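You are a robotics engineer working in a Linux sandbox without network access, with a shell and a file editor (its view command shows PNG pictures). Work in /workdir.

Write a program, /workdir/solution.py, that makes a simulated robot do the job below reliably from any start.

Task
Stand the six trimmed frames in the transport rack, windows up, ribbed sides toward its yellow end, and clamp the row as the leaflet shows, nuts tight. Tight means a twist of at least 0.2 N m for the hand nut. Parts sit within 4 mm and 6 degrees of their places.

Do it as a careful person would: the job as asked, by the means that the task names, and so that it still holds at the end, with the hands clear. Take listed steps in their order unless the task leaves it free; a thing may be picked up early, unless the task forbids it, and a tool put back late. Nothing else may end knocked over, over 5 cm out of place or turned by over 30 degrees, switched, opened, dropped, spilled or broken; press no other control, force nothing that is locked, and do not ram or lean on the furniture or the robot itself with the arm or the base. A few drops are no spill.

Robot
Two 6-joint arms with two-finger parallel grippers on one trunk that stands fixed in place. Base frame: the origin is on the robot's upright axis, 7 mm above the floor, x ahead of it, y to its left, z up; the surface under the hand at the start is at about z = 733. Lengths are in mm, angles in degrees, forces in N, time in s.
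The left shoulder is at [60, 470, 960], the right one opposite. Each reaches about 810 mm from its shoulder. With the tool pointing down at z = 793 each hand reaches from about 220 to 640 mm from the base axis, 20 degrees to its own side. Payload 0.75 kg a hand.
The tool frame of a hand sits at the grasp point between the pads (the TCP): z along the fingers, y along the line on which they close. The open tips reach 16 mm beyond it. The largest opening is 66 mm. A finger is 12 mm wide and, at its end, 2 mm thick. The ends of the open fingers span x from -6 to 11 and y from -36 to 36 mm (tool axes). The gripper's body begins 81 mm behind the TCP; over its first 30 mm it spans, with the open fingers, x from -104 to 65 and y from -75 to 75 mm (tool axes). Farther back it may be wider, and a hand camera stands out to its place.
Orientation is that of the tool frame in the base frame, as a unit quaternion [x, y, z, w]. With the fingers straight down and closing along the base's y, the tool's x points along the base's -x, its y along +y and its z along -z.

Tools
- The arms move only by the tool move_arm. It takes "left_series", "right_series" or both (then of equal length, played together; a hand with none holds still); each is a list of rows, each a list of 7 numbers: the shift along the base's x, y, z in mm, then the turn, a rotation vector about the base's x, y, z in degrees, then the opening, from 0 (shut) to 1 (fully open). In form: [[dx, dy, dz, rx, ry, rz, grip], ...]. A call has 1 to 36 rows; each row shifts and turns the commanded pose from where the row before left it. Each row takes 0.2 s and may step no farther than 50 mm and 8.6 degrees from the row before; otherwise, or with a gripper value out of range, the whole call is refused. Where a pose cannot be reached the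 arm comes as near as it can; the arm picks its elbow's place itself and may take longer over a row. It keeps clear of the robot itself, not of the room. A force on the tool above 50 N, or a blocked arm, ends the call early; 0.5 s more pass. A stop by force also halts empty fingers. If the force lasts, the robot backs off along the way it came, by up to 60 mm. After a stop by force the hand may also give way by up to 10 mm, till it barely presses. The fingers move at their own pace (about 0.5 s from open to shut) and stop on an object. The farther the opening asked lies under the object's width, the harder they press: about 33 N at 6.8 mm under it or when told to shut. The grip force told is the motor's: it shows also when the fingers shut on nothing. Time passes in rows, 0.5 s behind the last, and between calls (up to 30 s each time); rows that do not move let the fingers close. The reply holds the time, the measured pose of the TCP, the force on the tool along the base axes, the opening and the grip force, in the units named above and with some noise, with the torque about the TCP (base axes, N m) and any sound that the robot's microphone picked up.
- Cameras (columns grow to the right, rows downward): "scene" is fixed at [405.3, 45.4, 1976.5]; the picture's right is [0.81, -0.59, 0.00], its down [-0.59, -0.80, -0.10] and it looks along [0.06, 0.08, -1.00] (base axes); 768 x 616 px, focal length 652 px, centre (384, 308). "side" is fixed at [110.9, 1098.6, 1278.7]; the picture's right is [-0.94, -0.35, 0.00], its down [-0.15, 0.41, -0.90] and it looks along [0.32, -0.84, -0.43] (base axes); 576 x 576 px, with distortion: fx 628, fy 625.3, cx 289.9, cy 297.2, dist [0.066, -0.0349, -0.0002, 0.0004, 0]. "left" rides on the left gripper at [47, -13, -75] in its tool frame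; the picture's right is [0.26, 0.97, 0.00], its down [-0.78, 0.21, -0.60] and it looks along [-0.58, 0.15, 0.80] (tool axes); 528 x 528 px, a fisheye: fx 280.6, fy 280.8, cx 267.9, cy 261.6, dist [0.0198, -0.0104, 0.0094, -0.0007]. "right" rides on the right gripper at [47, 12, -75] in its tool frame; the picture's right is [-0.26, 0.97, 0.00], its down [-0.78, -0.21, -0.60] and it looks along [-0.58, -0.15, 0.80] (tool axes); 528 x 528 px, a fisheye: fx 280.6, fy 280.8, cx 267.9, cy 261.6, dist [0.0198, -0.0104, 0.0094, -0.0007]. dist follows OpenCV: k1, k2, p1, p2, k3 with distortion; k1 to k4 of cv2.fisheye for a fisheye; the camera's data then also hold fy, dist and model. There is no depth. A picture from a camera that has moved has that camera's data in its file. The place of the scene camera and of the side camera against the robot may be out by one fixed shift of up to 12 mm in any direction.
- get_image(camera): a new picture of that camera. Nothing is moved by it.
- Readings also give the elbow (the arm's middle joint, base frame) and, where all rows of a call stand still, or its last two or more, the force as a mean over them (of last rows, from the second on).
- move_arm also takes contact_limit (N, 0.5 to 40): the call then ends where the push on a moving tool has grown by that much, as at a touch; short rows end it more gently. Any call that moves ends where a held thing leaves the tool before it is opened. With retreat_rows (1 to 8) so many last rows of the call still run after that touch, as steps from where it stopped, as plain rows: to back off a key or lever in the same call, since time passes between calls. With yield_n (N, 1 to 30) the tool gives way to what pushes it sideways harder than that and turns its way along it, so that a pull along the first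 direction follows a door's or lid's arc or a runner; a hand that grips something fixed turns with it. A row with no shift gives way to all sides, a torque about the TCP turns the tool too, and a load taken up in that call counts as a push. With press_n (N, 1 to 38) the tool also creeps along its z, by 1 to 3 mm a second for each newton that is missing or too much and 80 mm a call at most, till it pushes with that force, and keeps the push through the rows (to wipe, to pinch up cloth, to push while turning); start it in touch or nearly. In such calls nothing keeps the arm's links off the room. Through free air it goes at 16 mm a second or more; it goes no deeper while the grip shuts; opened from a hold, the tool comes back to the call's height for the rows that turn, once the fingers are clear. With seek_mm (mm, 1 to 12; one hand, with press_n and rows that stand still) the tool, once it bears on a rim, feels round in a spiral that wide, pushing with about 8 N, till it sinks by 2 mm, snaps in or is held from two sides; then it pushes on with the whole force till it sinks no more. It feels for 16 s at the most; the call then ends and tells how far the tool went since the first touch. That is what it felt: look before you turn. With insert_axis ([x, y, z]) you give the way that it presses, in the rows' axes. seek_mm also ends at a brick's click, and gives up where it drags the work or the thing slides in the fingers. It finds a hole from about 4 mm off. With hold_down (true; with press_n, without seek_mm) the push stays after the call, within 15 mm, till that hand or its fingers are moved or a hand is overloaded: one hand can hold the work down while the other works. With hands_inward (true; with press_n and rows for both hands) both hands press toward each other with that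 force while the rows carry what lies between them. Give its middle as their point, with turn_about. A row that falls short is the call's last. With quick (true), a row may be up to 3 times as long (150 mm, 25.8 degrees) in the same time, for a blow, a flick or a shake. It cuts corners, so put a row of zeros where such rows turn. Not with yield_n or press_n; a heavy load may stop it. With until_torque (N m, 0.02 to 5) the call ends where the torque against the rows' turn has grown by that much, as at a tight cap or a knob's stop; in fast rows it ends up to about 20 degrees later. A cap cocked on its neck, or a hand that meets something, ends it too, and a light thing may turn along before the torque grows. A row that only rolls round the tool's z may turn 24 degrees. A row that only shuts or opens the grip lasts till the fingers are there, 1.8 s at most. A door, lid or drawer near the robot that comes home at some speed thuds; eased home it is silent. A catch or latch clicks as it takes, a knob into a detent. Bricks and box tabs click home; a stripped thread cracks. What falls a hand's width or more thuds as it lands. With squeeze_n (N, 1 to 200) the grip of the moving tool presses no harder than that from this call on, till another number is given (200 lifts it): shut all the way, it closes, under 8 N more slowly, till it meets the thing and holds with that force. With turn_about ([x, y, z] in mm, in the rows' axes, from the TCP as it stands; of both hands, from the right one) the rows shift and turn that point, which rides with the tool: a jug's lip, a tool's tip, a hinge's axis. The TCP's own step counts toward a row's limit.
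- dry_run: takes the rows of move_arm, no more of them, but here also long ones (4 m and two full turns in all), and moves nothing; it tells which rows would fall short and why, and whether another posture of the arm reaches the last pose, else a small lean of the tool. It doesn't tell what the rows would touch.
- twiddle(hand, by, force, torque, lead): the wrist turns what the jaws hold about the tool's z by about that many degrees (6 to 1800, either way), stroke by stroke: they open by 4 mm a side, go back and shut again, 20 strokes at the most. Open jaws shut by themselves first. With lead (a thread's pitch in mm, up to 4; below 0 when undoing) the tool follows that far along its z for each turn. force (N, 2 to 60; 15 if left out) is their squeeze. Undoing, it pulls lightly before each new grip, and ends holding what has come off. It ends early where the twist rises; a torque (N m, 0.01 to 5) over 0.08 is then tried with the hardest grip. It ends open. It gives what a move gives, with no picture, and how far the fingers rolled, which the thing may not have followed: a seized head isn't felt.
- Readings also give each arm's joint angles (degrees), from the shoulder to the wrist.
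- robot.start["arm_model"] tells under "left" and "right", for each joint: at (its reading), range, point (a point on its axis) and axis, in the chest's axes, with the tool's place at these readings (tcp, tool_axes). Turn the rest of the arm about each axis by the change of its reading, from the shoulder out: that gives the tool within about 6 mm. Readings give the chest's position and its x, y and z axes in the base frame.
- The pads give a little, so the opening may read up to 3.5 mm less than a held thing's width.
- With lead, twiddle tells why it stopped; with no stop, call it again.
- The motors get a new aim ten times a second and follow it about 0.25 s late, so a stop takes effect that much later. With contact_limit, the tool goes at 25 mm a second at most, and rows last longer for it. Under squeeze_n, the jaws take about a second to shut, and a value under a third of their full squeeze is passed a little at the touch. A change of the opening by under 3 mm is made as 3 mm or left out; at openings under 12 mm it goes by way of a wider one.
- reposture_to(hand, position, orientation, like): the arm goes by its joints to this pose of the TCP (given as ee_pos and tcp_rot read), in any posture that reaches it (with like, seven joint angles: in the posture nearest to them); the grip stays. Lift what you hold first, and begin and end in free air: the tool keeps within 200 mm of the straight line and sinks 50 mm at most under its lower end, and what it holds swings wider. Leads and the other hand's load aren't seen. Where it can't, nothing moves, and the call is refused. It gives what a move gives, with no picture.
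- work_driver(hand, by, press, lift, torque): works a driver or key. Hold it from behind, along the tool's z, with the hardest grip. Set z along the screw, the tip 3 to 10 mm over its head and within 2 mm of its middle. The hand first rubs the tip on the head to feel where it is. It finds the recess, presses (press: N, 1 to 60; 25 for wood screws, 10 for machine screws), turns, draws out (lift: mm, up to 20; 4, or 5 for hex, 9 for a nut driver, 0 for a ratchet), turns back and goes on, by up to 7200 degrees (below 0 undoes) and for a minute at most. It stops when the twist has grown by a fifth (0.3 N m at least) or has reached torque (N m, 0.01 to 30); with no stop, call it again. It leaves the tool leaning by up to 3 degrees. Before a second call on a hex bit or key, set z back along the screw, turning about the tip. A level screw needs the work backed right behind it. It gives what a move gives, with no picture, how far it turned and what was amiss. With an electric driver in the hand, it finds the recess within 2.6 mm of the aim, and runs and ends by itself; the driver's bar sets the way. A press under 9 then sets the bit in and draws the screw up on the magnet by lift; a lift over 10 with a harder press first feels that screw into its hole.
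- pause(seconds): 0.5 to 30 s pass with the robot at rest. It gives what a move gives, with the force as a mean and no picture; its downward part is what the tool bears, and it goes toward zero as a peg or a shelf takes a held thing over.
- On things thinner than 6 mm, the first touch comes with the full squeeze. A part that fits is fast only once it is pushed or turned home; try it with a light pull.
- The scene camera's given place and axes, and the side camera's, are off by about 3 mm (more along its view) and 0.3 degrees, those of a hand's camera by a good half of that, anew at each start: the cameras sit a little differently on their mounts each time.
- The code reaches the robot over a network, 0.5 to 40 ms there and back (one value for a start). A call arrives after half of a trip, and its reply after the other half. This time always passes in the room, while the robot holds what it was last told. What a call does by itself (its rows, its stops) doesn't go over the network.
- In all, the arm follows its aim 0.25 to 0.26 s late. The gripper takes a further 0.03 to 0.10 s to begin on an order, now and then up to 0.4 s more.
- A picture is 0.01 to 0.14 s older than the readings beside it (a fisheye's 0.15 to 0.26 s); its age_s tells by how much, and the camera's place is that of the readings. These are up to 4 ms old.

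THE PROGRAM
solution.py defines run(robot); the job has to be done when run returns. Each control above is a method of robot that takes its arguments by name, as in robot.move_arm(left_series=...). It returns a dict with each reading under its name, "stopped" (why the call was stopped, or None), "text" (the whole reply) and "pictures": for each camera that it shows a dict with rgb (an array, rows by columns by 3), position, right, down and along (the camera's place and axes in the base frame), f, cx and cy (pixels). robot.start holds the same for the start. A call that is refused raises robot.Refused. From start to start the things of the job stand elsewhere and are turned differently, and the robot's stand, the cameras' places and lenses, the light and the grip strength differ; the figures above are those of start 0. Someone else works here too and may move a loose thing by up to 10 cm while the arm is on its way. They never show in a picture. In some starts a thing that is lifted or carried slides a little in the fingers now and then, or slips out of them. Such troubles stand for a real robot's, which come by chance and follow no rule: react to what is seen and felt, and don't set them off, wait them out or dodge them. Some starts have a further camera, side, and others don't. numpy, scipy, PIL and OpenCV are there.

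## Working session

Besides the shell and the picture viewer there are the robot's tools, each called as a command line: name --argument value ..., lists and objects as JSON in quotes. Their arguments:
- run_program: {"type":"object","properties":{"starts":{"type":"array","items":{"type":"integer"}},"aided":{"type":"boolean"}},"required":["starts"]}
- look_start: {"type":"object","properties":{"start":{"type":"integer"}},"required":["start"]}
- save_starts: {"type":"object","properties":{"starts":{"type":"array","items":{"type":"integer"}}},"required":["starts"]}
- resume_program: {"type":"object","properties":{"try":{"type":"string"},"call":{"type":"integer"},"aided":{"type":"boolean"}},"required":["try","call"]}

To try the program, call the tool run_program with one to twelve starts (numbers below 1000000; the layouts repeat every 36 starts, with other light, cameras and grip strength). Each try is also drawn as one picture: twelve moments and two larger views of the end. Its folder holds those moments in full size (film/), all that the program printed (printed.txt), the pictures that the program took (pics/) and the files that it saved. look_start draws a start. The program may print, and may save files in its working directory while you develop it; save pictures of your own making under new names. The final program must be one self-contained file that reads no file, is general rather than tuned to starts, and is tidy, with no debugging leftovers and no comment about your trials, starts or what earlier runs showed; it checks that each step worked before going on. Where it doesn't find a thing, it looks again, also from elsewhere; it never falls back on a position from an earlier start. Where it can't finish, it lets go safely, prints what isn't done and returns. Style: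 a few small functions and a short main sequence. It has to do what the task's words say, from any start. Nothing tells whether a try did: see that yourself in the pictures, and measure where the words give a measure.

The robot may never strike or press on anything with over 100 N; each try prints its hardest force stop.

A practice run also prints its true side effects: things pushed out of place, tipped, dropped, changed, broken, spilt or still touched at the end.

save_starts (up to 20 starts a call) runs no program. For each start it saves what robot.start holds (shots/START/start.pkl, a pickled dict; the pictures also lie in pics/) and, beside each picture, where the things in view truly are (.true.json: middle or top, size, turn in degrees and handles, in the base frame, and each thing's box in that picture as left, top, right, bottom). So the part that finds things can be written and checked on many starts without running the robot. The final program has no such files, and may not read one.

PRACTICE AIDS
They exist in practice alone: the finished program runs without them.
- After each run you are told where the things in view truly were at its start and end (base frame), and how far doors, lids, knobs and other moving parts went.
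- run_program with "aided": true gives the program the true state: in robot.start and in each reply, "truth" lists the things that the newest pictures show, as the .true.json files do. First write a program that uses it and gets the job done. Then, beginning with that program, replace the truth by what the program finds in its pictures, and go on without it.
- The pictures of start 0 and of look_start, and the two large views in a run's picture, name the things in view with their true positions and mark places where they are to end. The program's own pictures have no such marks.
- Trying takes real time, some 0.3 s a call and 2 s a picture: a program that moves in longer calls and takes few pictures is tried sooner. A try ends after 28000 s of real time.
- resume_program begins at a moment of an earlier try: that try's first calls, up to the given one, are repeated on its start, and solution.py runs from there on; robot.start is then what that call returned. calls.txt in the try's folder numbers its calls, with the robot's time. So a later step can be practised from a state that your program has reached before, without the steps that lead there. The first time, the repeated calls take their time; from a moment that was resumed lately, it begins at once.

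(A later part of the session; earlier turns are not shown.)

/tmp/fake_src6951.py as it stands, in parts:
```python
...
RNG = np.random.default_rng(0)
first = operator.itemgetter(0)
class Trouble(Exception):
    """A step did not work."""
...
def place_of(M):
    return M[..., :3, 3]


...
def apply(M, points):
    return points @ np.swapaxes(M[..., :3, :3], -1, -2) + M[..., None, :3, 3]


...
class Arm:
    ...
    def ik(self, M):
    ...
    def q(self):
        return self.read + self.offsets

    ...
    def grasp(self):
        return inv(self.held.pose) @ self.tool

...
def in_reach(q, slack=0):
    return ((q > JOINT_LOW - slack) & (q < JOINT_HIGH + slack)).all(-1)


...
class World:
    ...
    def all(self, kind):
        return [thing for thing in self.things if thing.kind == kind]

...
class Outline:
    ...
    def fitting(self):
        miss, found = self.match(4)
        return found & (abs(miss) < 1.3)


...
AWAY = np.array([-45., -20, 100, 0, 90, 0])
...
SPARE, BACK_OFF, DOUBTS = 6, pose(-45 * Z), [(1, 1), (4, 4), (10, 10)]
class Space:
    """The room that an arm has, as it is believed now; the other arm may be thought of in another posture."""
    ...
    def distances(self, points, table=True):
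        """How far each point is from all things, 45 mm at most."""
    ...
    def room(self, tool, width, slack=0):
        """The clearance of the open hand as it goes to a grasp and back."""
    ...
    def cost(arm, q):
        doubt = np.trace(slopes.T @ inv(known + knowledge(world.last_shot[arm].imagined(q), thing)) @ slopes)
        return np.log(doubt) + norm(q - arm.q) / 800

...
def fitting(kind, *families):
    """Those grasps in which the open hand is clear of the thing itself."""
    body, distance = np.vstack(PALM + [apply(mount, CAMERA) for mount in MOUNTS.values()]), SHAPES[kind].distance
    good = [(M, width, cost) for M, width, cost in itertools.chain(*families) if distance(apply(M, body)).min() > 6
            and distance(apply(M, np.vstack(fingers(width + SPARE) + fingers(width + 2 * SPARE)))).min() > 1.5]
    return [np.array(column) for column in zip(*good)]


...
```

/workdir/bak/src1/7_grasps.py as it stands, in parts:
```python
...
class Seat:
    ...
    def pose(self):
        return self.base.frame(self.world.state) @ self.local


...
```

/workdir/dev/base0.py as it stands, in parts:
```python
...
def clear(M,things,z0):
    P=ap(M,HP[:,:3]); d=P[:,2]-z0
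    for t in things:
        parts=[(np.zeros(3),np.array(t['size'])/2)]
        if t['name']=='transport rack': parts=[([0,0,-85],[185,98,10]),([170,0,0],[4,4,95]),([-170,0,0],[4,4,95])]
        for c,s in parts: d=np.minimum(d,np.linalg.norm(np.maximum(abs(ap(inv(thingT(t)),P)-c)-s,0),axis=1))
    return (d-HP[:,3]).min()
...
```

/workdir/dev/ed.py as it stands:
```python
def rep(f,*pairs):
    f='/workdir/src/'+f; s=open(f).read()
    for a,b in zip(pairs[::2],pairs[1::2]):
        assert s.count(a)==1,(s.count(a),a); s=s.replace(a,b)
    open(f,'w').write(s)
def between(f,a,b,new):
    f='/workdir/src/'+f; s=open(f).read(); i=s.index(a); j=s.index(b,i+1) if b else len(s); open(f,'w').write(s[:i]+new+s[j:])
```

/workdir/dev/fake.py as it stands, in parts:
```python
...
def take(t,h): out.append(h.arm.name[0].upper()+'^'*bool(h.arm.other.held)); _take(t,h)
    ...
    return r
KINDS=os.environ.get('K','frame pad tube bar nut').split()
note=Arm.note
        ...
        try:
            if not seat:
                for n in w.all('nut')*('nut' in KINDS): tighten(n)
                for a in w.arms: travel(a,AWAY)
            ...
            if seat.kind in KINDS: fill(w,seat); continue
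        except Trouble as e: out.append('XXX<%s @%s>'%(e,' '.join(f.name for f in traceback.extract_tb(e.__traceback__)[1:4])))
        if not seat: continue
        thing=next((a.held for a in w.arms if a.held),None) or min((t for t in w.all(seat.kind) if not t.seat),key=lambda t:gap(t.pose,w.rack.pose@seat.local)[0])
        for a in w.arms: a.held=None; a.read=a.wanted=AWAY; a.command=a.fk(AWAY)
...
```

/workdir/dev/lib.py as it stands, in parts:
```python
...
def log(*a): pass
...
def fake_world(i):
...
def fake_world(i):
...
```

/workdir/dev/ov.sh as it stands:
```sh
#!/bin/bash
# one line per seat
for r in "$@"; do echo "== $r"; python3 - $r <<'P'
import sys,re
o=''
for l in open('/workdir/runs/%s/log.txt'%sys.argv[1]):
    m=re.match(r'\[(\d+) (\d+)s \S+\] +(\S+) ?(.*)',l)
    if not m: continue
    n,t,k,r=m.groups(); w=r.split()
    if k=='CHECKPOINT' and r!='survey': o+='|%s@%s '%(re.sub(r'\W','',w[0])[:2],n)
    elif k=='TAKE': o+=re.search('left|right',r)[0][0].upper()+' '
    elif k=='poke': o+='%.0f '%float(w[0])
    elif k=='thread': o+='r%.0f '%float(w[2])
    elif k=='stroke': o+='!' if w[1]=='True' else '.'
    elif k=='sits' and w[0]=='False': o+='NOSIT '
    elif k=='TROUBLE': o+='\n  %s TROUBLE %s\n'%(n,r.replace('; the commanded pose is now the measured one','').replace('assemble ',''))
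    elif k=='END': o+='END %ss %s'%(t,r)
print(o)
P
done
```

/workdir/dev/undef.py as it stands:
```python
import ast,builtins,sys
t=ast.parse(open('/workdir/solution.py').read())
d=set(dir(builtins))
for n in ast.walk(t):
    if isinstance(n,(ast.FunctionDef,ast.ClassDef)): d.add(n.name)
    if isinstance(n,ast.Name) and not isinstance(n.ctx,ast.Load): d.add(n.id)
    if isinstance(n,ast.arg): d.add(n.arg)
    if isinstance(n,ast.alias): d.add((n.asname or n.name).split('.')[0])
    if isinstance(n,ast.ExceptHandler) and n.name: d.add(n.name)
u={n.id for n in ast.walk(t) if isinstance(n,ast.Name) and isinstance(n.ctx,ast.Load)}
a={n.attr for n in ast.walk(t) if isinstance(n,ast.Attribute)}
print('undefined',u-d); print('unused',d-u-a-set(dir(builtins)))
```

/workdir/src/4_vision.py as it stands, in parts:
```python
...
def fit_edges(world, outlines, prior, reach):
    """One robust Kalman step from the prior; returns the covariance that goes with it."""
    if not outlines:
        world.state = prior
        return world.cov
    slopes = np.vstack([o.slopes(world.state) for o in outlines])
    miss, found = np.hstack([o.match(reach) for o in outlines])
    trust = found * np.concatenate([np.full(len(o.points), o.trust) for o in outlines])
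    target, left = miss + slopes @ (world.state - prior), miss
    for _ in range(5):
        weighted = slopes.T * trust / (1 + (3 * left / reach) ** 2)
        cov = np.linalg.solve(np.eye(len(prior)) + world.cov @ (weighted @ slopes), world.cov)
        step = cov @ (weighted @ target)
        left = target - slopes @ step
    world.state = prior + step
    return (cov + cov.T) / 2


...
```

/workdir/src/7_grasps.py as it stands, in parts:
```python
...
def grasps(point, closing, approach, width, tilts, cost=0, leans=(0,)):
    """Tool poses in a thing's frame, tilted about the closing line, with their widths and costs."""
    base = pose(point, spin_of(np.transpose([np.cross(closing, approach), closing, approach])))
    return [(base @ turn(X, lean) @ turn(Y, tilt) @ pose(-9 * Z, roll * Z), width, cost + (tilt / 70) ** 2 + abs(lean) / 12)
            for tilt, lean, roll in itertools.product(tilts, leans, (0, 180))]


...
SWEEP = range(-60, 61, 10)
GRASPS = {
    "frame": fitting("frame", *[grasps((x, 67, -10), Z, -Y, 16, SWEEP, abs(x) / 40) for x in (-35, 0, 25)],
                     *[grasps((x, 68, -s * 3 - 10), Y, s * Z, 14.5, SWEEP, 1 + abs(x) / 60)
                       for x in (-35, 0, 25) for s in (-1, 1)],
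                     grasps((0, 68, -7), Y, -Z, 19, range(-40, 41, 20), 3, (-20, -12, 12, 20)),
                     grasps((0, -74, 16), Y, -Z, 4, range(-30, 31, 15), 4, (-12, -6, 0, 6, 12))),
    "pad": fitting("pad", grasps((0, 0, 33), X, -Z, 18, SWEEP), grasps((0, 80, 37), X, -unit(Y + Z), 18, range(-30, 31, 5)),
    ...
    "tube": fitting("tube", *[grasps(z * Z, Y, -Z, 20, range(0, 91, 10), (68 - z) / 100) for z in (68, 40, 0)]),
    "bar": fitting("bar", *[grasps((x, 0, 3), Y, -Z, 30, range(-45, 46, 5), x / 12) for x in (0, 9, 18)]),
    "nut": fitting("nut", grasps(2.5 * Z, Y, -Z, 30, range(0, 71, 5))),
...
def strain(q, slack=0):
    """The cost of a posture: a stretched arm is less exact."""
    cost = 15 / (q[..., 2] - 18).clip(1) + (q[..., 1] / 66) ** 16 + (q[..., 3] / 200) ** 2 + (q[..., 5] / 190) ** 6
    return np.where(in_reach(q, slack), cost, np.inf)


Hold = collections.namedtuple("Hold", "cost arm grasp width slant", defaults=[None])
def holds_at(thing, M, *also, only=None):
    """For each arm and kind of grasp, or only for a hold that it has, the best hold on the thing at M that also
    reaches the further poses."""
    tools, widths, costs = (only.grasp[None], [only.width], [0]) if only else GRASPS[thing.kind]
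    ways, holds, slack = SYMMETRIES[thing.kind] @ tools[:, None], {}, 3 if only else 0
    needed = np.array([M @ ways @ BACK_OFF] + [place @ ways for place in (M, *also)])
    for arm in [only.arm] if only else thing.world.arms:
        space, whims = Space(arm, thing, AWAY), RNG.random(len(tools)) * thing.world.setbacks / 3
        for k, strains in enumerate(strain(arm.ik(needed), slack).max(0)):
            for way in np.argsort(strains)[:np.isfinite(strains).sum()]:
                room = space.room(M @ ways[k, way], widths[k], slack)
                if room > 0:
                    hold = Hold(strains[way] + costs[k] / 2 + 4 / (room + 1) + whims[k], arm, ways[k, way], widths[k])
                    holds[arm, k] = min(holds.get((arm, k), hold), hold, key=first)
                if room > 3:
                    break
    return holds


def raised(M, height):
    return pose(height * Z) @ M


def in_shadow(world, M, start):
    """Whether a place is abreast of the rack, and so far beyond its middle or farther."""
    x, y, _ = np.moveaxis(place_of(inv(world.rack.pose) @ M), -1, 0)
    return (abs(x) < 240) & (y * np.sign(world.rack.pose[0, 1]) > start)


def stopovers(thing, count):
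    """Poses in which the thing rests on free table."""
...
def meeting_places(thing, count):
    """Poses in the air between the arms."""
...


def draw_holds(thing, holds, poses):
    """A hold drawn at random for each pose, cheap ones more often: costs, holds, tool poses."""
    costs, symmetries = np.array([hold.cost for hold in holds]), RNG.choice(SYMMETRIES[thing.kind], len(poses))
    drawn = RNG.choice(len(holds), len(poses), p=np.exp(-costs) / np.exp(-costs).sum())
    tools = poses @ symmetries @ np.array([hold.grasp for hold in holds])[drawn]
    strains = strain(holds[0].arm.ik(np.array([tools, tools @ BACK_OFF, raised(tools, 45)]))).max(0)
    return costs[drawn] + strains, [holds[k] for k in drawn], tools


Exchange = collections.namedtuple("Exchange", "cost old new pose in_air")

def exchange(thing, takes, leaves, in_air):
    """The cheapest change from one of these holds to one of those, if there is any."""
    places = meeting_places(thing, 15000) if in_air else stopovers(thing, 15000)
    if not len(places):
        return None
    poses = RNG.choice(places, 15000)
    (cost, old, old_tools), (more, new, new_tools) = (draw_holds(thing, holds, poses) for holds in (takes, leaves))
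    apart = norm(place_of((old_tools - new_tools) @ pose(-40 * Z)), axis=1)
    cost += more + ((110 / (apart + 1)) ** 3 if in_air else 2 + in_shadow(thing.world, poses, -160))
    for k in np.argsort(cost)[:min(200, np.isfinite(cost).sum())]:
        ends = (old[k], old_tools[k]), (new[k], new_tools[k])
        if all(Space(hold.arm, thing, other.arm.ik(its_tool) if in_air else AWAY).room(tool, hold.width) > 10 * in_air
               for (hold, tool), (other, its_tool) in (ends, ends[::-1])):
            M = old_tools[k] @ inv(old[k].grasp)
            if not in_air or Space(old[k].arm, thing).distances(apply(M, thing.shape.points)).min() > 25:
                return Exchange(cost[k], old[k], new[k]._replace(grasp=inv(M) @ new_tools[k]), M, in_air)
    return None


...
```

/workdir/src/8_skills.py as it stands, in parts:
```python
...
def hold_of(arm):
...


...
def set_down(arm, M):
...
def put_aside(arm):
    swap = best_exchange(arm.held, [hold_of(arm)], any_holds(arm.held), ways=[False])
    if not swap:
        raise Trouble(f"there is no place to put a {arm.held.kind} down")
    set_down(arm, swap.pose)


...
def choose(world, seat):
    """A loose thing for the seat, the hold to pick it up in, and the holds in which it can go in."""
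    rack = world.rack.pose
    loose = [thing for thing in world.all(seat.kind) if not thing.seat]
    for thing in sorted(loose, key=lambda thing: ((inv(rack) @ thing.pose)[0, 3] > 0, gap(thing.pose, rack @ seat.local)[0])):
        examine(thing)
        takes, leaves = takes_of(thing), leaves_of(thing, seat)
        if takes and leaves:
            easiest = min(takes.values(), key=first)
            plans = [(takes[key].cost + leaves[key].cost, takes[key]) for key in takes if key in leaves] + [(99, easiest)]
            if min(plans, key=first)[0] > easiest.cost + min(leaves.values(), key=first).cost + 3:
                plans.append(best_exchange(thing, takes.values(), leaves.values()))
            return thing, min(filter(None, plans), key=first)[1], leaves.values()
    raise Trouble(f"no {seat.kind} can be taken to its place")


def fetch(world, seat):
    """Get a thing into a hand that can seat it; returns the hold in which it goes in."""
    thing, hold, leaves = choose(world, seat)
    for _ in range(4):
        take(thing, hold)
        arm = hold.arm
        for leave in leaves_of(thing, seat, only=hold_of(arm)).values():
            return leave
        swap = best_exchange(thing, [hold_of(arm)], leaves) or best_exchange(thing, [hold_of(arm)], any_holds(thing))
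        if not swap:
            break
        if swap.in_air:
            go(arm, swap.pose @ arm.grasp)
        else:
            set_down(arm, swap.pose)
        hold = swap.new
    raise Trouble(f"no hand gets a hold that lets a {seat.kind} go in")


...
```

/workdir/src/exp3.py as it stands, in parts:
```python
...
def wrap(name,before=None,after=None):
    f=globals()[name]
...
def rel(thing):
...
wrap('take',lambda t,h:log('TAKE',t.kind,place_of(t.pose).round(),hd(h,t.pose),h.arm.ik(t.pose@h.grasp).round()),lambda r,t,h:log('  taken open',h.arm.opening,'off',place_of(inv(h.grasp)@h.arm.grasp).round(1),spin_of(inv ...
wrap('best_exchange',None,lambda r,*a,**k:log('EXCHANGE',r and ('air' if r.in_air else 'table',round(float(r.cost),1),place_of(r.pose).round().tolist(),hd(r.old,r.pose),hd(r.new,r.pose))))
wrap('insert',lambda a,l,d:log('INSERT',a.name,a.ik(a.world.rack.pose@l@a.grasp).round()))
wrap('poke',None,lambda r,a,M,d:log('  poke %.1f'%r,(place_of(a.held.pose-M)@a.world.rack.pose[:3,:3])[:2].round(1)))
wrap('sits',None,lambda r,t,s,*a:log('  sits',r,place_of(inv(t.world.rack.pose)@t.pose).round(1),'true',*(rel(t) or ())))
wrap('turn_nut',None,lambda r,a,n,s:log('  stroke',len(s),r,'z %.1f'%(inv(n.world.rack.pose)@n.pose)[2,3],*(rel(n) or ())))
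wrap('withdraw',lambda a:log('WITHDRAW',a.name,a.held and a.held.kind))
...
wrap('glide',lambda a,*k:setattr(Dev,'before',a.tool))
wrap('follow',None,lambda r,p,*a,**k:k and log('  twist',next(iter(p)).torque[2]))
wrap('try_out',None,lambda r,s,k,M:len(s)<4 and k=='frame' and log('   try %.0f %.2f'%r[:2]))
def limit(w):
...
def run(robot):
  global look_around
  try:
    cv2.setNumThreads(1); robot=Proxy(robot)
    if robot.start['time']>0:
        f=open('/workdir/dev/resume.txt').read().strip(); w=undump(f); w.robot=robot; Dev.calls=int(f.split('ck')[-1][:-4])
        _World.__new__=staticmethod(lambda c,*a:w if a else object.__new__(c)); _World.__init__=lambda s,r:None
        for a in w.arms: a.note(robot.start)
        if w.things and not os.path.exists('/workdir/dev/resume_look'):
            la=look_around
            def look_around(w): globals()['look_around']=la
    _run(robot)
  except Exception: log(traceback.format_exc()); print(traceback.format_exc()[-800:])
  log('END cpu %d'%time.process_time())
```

```bash
cd /workdir/src && PYTHONPATH=../dev python3 - <<'E'
from ed import *
rep('7_grasps.py','''        space, whims = Space(arm, thing, AWAY), RNG.random(len(tools)) * thing.world.setbacks / 3
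        for k, strains in enumerate(strain(arm.ik(needed), slack).max(0)):''','''        space, whims = Space(arm, thing, AWAY), RNG.random(len(tools)) * thing.world.setbacks / 3
        for k, strains in enumerate(strain(arm.ik(needed), slack)):''',
'''    """The cost of a posture: a stretched arm is less exact."""''','''    """The cost of a set of postures that the arm has to glide between: a stretched arm is less exact."""''',
'''    return np.where(in_reach(q, slack), cost, np.inf)''','''    return np.where(in_reach(q, slack) & (abs(q - q[0]).max(-1) < 100), cost, np.inf).max(0)''',
'raised(tools, 45)]))).max(0)','raised(tools, 45)])))')
E
cd ..; python3 - <<'E'
s=open('dev/fake.py').read()
s=s.replace("KINDS=os","""if os.environ.get('V'):
    _ho=holds_at
    def hd(h,M): T=M@h.grasp; return '%s at%s z%s q%s c%.1f'%(h.arm.name[0],place_of(h.grasp@pose(9*Z)).round().astype(int),T[:3,2].round(1),h.arm.ik(T).astype(int),h.cost)
    def holds_at(t,M,*a,only=None):
        r=_ho(t,M,*a,only=only); V.append('%s %s %s %d %s'%(t.kind,place_of(M).astype(int),'only' if only else '',len(r),[hd(h,M) for h in sorted(r.values(),key=first)[:2]])); return r
    _be=best_exchange
    def best_exchange(*a,**k): r=_be(*a,**k); V.append('EX '+(str(r.in_air)+' %.1f '%r.cost+hd(r.old,r.pose)+' > '+hd(r.new,r.pose) if r else 'none')); return r
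V=[]
KINDS=os""").replace("        try:\n            if not seat:","        V.clear()\n        try:\n            if not seat:").replace("except Trouble as e: out","except Trouble as e: V and print(*V[:9],sep='\\n'); out").replace("        if not seat: continue\n","        if not seat or all(t.seat for t in w.all(seat.kind)): continue\n")
open('dev/fake.py','w').write(s)
E
(V=1 K=frame python3 dev/fake.py "[13,14,16]" > /tmp/a.txt & V=1 K="bar nut" python3 dev/fake.py "[1,27,0]"; wait); cat /tmp/a.txt; tail -1 /tmp/f0.txt
```

```text
bar [244  37 745]  0 []
bar [516  12 908]  51 ['l at[-9  0  3] z[ 0.2 -0.6 -0.8] q[ 37  39  66  32  44 -53] c1.3', 'l at[-9  0  3] z[ 0.2 -0.6 -0.8] q[ 38  41  60  25  51 -46] c1.3']
1  f f f f f f p p t t bXXX<no bar can be taken to its place @fill fetch fetch> nL nLR Tl42Tr20 18/274
27  f f f f f f p p t t bR@18/0 nL nLR Tl42Tr41 18/355
0  f f f f f f p p t t bL@0/0 nL nL Tl42Tr21 16/298
frame [ 647 -371  748]  28 ['r at[  0 -74  16] z[ 0. -0. -1.] q[ 8 47 72  0 60 80] c2.4', 'r at[  0 -74  16] z[ 0. -0. -1.] q[  8  47  72   0  60 -99] c2.5']
frame [588 -53 818]  22 ['r at[  0  67 -10] z[ 0.6  0.2 -0.8] q[ 44  48  55 -25  42  41] c1.1', 'r at[  0  67 -10] z[ 0.6  0.2 -0.8] q[  44   48   55  -25   42 -138] c1.3']
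EX none
frame [588 -53 818] only 0 []
EX none
EX True 0.6 r at[ -1 -74  17] z[ 0.3  0.5 -0.8] q[ 50  -3 121  11  26  53] c0.0 > l at[  0  67 -10] z[-0.1 -0.8 -0.6] q[44 14 94 60 47 -9] c0.0
frame [588 -53 818] only 0 []
EX none
EX False 2.3 l at[  0  67 -11] z[ 0. -0. -1.] q[ 17   3 122   0  53 -49] c0.0 > l at[  0  67 -10] z[-0. -0. -1.] q[ 17   3 122   0  54 -50] c0.0
13  fL fL fL fLR^ fRL^LLXXX<no hand gets a hold that lets a frame go in @fill fetch fetch> fLR^ p p t t b n n  66/567
frame [ 749 -286  755]  0 []
frame [533 -92 825]  34 ['r at[  0  67 -10] z[ 0.5  0.  -0.9] q[ 46  41  62 -25  56  55] c0.8', 'r at[  0  67 -10] z[ 0.3  0.  -0.9] q[ 43  46  49 -14  69  46] c0.9']
14  fL fLL fL fLR^ fR fXXX<no frame can be taken to its place @fill fetch fetch> p p t t b n n  47/462
frame [653 109 823]  6 ['l at[-35  67 -10] z[ 0.5 -0.1 -0.9] q[ 34  48  50 -12  53  25] c1.8', 'l at[  0  67 -10] z[ 0.6 -0.2 -0.8] q[ 34  50  49 -19  42  30] c1.9']
frame [602 -39 836]  25 ['l at[  0  67 -10] z[ 0.8 -0.2 -0.5] q[  50   59   41  -53   37 -114] c1.5', 'r at[ 0 68 -7] z[ 0.6  0.8 -0. ] q[ 32  51  78 148  44 -66] c1.5']
EX False 6.3 l at[-35  67 -10] z[ 0.5 -0.1 -0.9] q[ 38  48  49 -18  56  38] c1.8 > l at[  0  67 -10] z[ 0.9 -0.1 -0.5] q[ 40  45  70 -74  29 -89] c1.5
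frame [602 -39 836] only 0 []
EX none
EX True 2.3 l at[-35  67 -10] z[ 0.3 -0.7 -0.6] q[ 51   9  85  19  33 -64] c0.0 > r at[ 25  67 -10] z[ 0.5  0.5 -0.7] q[ 54   1  88  -5  43 -40] c1.1
frame [602 -39 836] only 0 []
EX none
EX True 2.3 r at[ 23  67 -10] z[ 0.8  0.5 -0.3] q[ 83 -10 115 -77  50  28] c0.0 > l at[-35  67 -10] z[ 0.5 -0.8 -0.4] q[ 69   0  99 -30  19 -37] c1.1
16  fLR^L^R^XXX<no hand gets a hold that lets a frame go in @fill fetch fetch> fLR^ fLR^ fLR^ fR fR p p t t b n n  52/578
34  fL fL fL fLR^ fRR fRR pLL pR[5s,7] tL tLR^ bL@0/0 nL nLR Tl41Tr15 105/1299
```

```bash
cd /workdir/src && PYTHONPATH=../dev python3 - <<'E'
from ed import *
rep('7_grasps.py','''for x in (0, 9, 18)]),''','''for x in (0, 9, 18)],
                   *[grasps((x, 0, 3 + lean / 3.5), Y, -Z, 30 + lean / 6, range(-20, 21, 10), 2, (-lean, lean))
                     for x in (0, 12) for lean in (7, 14, 20)]),''',
'''                     grasps((0, 68, -7), Y, -Z, 19, range(-40, 41, 20), 3, (-20, -12, 12, 20)),
                     grasps((0, -74, 16), Y, -Z, 4, range(-30, 31, 15), 4, (-12, -6, 0, 6, 12))),''',
'''                     *[grasps((x, 37, s * -4 - 6), X, s * Z, 13, SWEEP, 3) for x in (-81.5, 81.5) for s in (-1, 1)],
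                     grasps((0, 68, -7), Y, -Z, 19, range(-40, 41, 20), 3, (-20, -12, 12, 20)),
                     grasps((0, -74, 16), Y, -Z, 4, range(-30, 31, 15), 4, (-12, -6, 0, 6, 12))),''')
between('7_grasps.py','def exchange(',None,'''def exchanges_by(thing, takes, leaves, in_air):
    """Changes from one of these holds of an arm to one of those, in the air or by way of the table, the cheapest first."""
    places = meeting_places(thing, 15000) if in_air else stopovers(thing, 15000)
    if not len(places):
        return
    poses = RNG.choice(places, 15000)
    (cost, old, old_tools), (more, new, new_tools) = (draw_holds(thing, holds, poses) for holds in (takes, leaves))
    apart = norm(place_of((old_tools - new_tools) @ pose(-40 * Z)), axis=1)
    cost += more + ((110 / (apart + 1)) ** 3 if in_air else 2 + in_shadow(thing.world, poses, -160))
    for k in np.argsort(cost)[:min(200, np.isfinite(cost).sum())]:
        ends = (old[k], old_tools[k]), (new[k], new_tools[k])
        if all(Space(hold.arm, thing, other.arm.ik(its_tool) if in_air else AWAY).room(tool, hold.width) > 10 * in_air
               for (hold, tool), (other, its_tool) in (ends, ends[::-1])):
            M = old_tools[k] @ inv(old[k].grasp)
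            if not in_air or Space(old[k].arm, thing).distances(apply(M, thing.shape.points)).min() > 25:
                yield Exchange(cost[k], old[k], new[k]._replace(grasp=inv(M) @ new_tools[k]), M, in_air)


def exchanges(thing, takes, leaves, count=1, ways=(False, True)):
    """So many exchanges of each sort, the cheapest first."""
    found = []
    for giver, taker, in_air in itertools.product(thing.world.arms, thing.world.arms, ways):
        old, new = [hold for hold in takes if hold.arm is giver], [hold for hold in leaves if hold.arm is taker]
        if old and new and not (in_air and (giver is taker or thing.kind in ("bar", "nut"))):
            found += itertools.islice(exchanges_by(thing, old, new, in_air), count)
    return sorted(found, key=first)


def any_holds(thing):
    return [Hold(cost / 4, arm, grasp, width) for arm in thing.world.arms for grasp, width, cost in zip(*GRASPS[thing.kind])]


def next_exchange(thing, hold, leaves):
    """The first of up to three exchanges that lead from a hold to one of those."""
    for _ in range(3):
        for swap in exchanges(thing, [hold], leaves) or exchanges(thing, [hold], leaves):
            return swap
        leaves = [swap.old._replace(cost=swap.cost) for swap in exchanges(thing, any_holds(thing), leaves, 30)]
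    raise Trouble(f"no hand gets a hold that lets a {thing.kind} go in")


''')
rep('8_skills.py','''    swap = best_exchange(arm.held, [hold_of(arm)], any_holds(arm.held), ways=[False])
    if not swap:
        raise Trouble(f"there is no place to put a {arm.held.kind} down")
    set_down(arm, swap.pose)''','''    swaps = exchanges(arm.held, [hold_of(arm)], any_holds(arm.held), ways=[False])
    if not swaps:
        raise Trouble(f"there is no place to put a {arm.held.kind} down")
    set_down(arm, swaps[0].pose)''',
'''                plans.append(best_exchange(thing, takes.values(), leaves.values()))
            return thing, min(filter(None, plans), key=first)[1], leaves.values()''','''                plans += exchanges(thing, takes.values(), leaves.values())
            return thing, min(plans, key=first)[1], leaves.values()''',
'''        swap = best_exchange(thing, [hold_of(arm)], leaves) or best_exchange(thing, [hold_of(arm)], any_holds(thing))
        if not swap:
            break
''','''        swap = next_exchange(thing, hold_of(arm), leaves)
''','    for _ in range(4):\n        take(','    for _ in range(5):\n        take(',
'''    raise Trouble(f"no hand gets a hold that lets a {seat.kind} go in")''','''    raise Trouble(f"a {seat.kind} keeps changing hands")''')
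rep('exp3.py',"wrap('best_exchange'","wrap('next_exchange'","wrap('insert',lambda a,l,d:","wrap('insert',lambda a,d,l:",
"wrap('turn_nut',None,lambda r,a,n,s:log('  stroke',len(s),r,","wrap('turn_nut',None,lambda r,a,n,s,*k:log('  stroke',len(s),len(r)<(len(s)-1)//2,",
"[2,3],*(rel(n) or ())))","[2,3],*(rel(n) or ()),'T',*['%d'%(100*x) for x in r]))",
"wrap('follow',None,lambda r,p,*a,**k:k and log('  twist',next(iter(p)).torque[2]))\n","wrap('rub',lambda a,M:log('  rub'))\n",
"  except Exception: log(traceback.format_exc()); print(traceback.format_exc()[-800:])","  except RuntimeError: pass\n  except Exception: log(traceback.format_exc()); print(traceback.format_exc()[-500:])")
E
cd ..; sed -i 's/_be=best_exchange/_be=next_exchange/; s/def best_exchange/def next_exchange/' dev/fake.py; sed -i "s/    elif k=='thread'/    elif k=='rub': o+='~'\n    elif k=='thread'/" dev/ov.sh; ./mk.sh; python3 dev/undef.py
(V=1 K=frame python3 dev/fake.py "[13,14,16]" > /tmp/a.txt & (V=1 K="bar" python3 dev/fake.py "[1]"; V=1 python3 dev/fake.py "[25,31]"); wait); cat /tmp/a.txt
```

```text
undefined set()
unused {'__init__', 'run', '_'}
1  f f f f f f p p t t bL@11/21(11) n n  8/91
25  fL fL fL fLR^ fRL^R^ fR pL[6s,10] pR tL tLR^ bL@0/0 nL nLR Tl41Tr18 104/1300
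leaflet 31 (np.float64(104.39999999999999), np.float64(0.8529411764705882)) [  51.43 -229.05  131.2 ]
31  fRR fRR fLR^ fL fL fL pR pL[5s,5] tLR^ tL bR@0/0 nLR nL Tr41Tl19 104/1297
13  fL fL fL fLR^ fRR fR p p t t b n n  51/515
frame [ 749 -286  755]  0 []
frame [533 -92 825]  36 ['r at[  0  67 -10] z[ 0.5  0.  -0.9] q[ 46  41  62 -25  56  55] c0.8', 'r at[  0  67 -10] z[ 0.3  0.  -0.9] q[ 43  46  49 -14  69  46] c0.9']
14  fL fLL fL fLR^ fR fXXX<no frame can be taken to its place @fill fetch fetch> p p t t b n n  47/461
16  fLR^L^ fLR^ fLR^ fLR^ fR fR[8s,7] p p t t b n n  64/616
```

```bash
cd /workdir && cat > dev/t15.py <<'E'
exec(open('/workdir/dev/lib.py').read())
for st in(14,34):
  w=fake_world(st); t=max(w.all('frame'),key=lambda t:t.pose[0,3]-1000*(t.pose[2,1]>.5)); a=w.arms[1]; print(t.pose[:3].round(2).tolist(),[(x.kind,place_of(x.pose).round()) for x in w.things if norm(place_of(x.pose-t.pose))<400]); sp=Space(a,t,AWAY)
  from collections import Counter
  print(Counter(tuple(place_of(g@pose(9*Z)).round().astype(int).tolist()) for g in GRASPS['frame'][0]))
  for p,c,wd in(((0,68,-7),Y,19),((0,-74,16),Y,4),((81.5,37,0),X,13),((-81.5,37,0),X,13),((81.5,25,0),X,13),((-81.5,25,0),X,13),((87,32,15),X,4),((-87,32,15),X,4),((-87,50,13),X,4)):
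    o=[]
    for tilt in range(-60,61,10):
      for lean in range(-30,31,6):
        for g in grasps(p,c,-Z,wd,[tilt],0,[lean]):
          T=t.pose@g[0]; s=strain(a.ik(np.array([T@BACK_OFF,T,raised(T,45)])))
          if np.isfinite(s): o.append((abs(lean),tilt,round(float(s),1),bool(fitting('frame',[g])),round(float(sp.room(T,wd)))))
    print(p,sorted(o)[:5])
E
python3 dev/t15.py
```

```text
[[0.17, -0.98, 0.0, 749.22], [0.98, 0.17, 0.0, -286.11], [0.0, 0.0, 1.0, 755.0]] [('rack', array([532.,  12., 737.])), ('frame', array([ 422., -337.,  755.])), ('frame', array([ 749., -286.,  755.]))]
Counter({(0, 68, -7): 53, (0, -74, 16): 28, (0, 67, -10): 24, (0, 68, -13): 23, (25, 67, -10): 21, (-35, 68, -13): 21, (25, 68, -13): 21, (-35, 67, -10): 19, (82, 37, -2): 19, (82, 37, -10): 18, (-35, 68, -7): 17, (25, 68, -7): 17, (-82, 37, -10): 16, (-82, 37, -2): 9})
(0, 68, -7) [(12, -50, 2.4, False, -1), (12, -50, 2.4, True, -9), (12, -40, 1.5, False, -2), (12, -40, 1.5, True, -2), (12, -30, 1.3, True, -1)]
(0, -74, 16) []
(81.5, 37, 0) [(18, -60, 2.4, False, -24), (18, -60, 2.5, False, -9), (18, -50, 1.8, False, -7), (18, -50, 1.8, False, 5), (18, -40, 2.4, False, -1)]
(-81.5, 37, 0) [(0, -60, 0.7, False, -23), (0, -60, 0.8, False, -4), (0, -50, 0.5, False, 3), (0, -50, 0.5, False, 8), (0, -40, 0.4, False, 8)]
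(81.5, 25, 0) []
(-81.5, 25, 0) [(0, -60, 0.7, False, -23), (0, -60, 0.8, False, -4), (0, -50, 0.5, False, 3), (0, -50, 0.5, False, 8), (0, -40, 0.4, False, 8)]
(87, 32, 15) [(18, -60, 2.2, False, -13), (18, -60, 2.3, False, -1), (18, -50, 1.8, False, -2), (18, -50, 1.8, False, 9), (24, -60, 1.9, False, -14)]
(-87, 32, 15) [(0, -60, 0.6, False, -8), (0, -60, 0.8, False, 11), (0, -50, 0.4, False, 18), (0, -50, 0.5, False, 23), (0, -40, 0.4, False, 23)]
(-87, 50, 13) [(0, -60, 0.6, False, -10), (0, -60, 0.8, False, 9), (0, -50, 0.4, False, 15), (0, -50, 0.5, False, 21), (0, -40, 0.3, False, 21)]
[[0.0, -1.0, 0.0, 734.0], [1.0, 0.0, 0.0, -287.0], [0.0, 0.0, 1.0, 761.0]] [('rack', array([569.,  69., 743.])), ('frame', array([ 420., -313.,  761.])), ('frame', array([ 734., -287.,  761.])), ('pad', array([410., -93., 788.])), ('leaflet', array([831.,  79., 878.]))]
Counter({(0, 68, -7): 53, (0, -74, 16): 28, (0, 67, -10): 24, (0, 68, -13): 23, (25, 67, -10): 21, (-35, 68, -13): 21, (25, 68, -13): 21, (-35, 67, -10): 19, (82, 37, -2): 19, (82, 37, -10): 18, (-35, 68, -7): 17, (25, 68, -7): 17, (-82, 37, -10): 16, (-82, 37, -2): 9})
(0, 68, -7) [(12, -40, 1.6, False, -2), (12, -40, 1.6, True, -2), (12, -30, 1.1, True, -1), (12, -30, 1.1, True, -1), (12, -20, 0.9, True, -1)]
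(0, -74, 16) []
(81.5, 37, 0) [(0, -60, 0.9, False, -23), (0, -60, 0.9, False, -4), (0, -50, 0.7, True, 3), (0, -50, 0.7, True, 8), (0, -40, 1.0, True, 8)]
(-81.5, 37, 0) [(0, -60, 0.8, False, -23), (0, -60, 1.1, False, -4), (0, -30, 0.4, False, 8), (0, -20, 0.8, False, 9), (6, -60, 0.7, False, -25)]
(81.5, 25, 0) [(0, -60, 1.1, True, -23), (0, -60, 1.1, True, -4), (0, -50, 1.0, True, 3), (0, -50, 1.0, True, 8), (0, -40, 1.6, True, 8)]
(-81.5, 25, 0) [(0, -60, 0.8, False, -23), (0, -60, 1.1, False, -4), (0, -40, 0.3, False, 8), (0, -40, 0.6, False, 8), (0, -30, 0.5, True, 8)]
(87, 32, 15) [(0, -60, 0.8, False, -8), (0, -60, 0.8, False, 11), (0, -50, 0.7, False, 18), (0, -50, 0.7, False, 18), (0, -40, 1.0, False, 18)]
(-87, 32, 15) [(0, -60, 0.8, False, -8), (0, -60, 1.1, False, 11), (0, -40, 0.3, False, 23), (0, -40, 0.6, False, 23), (0, -30, 0.4, False, 23)]
(-87, 50, 13) [(0, -60, 0.8, False, -16), (0, -60, 1.2, False, 9), (0, -30, 0.3, False, 21), (0, -20, 0.5, False, 22), (0, -10, 2.2, False, 23)]
```

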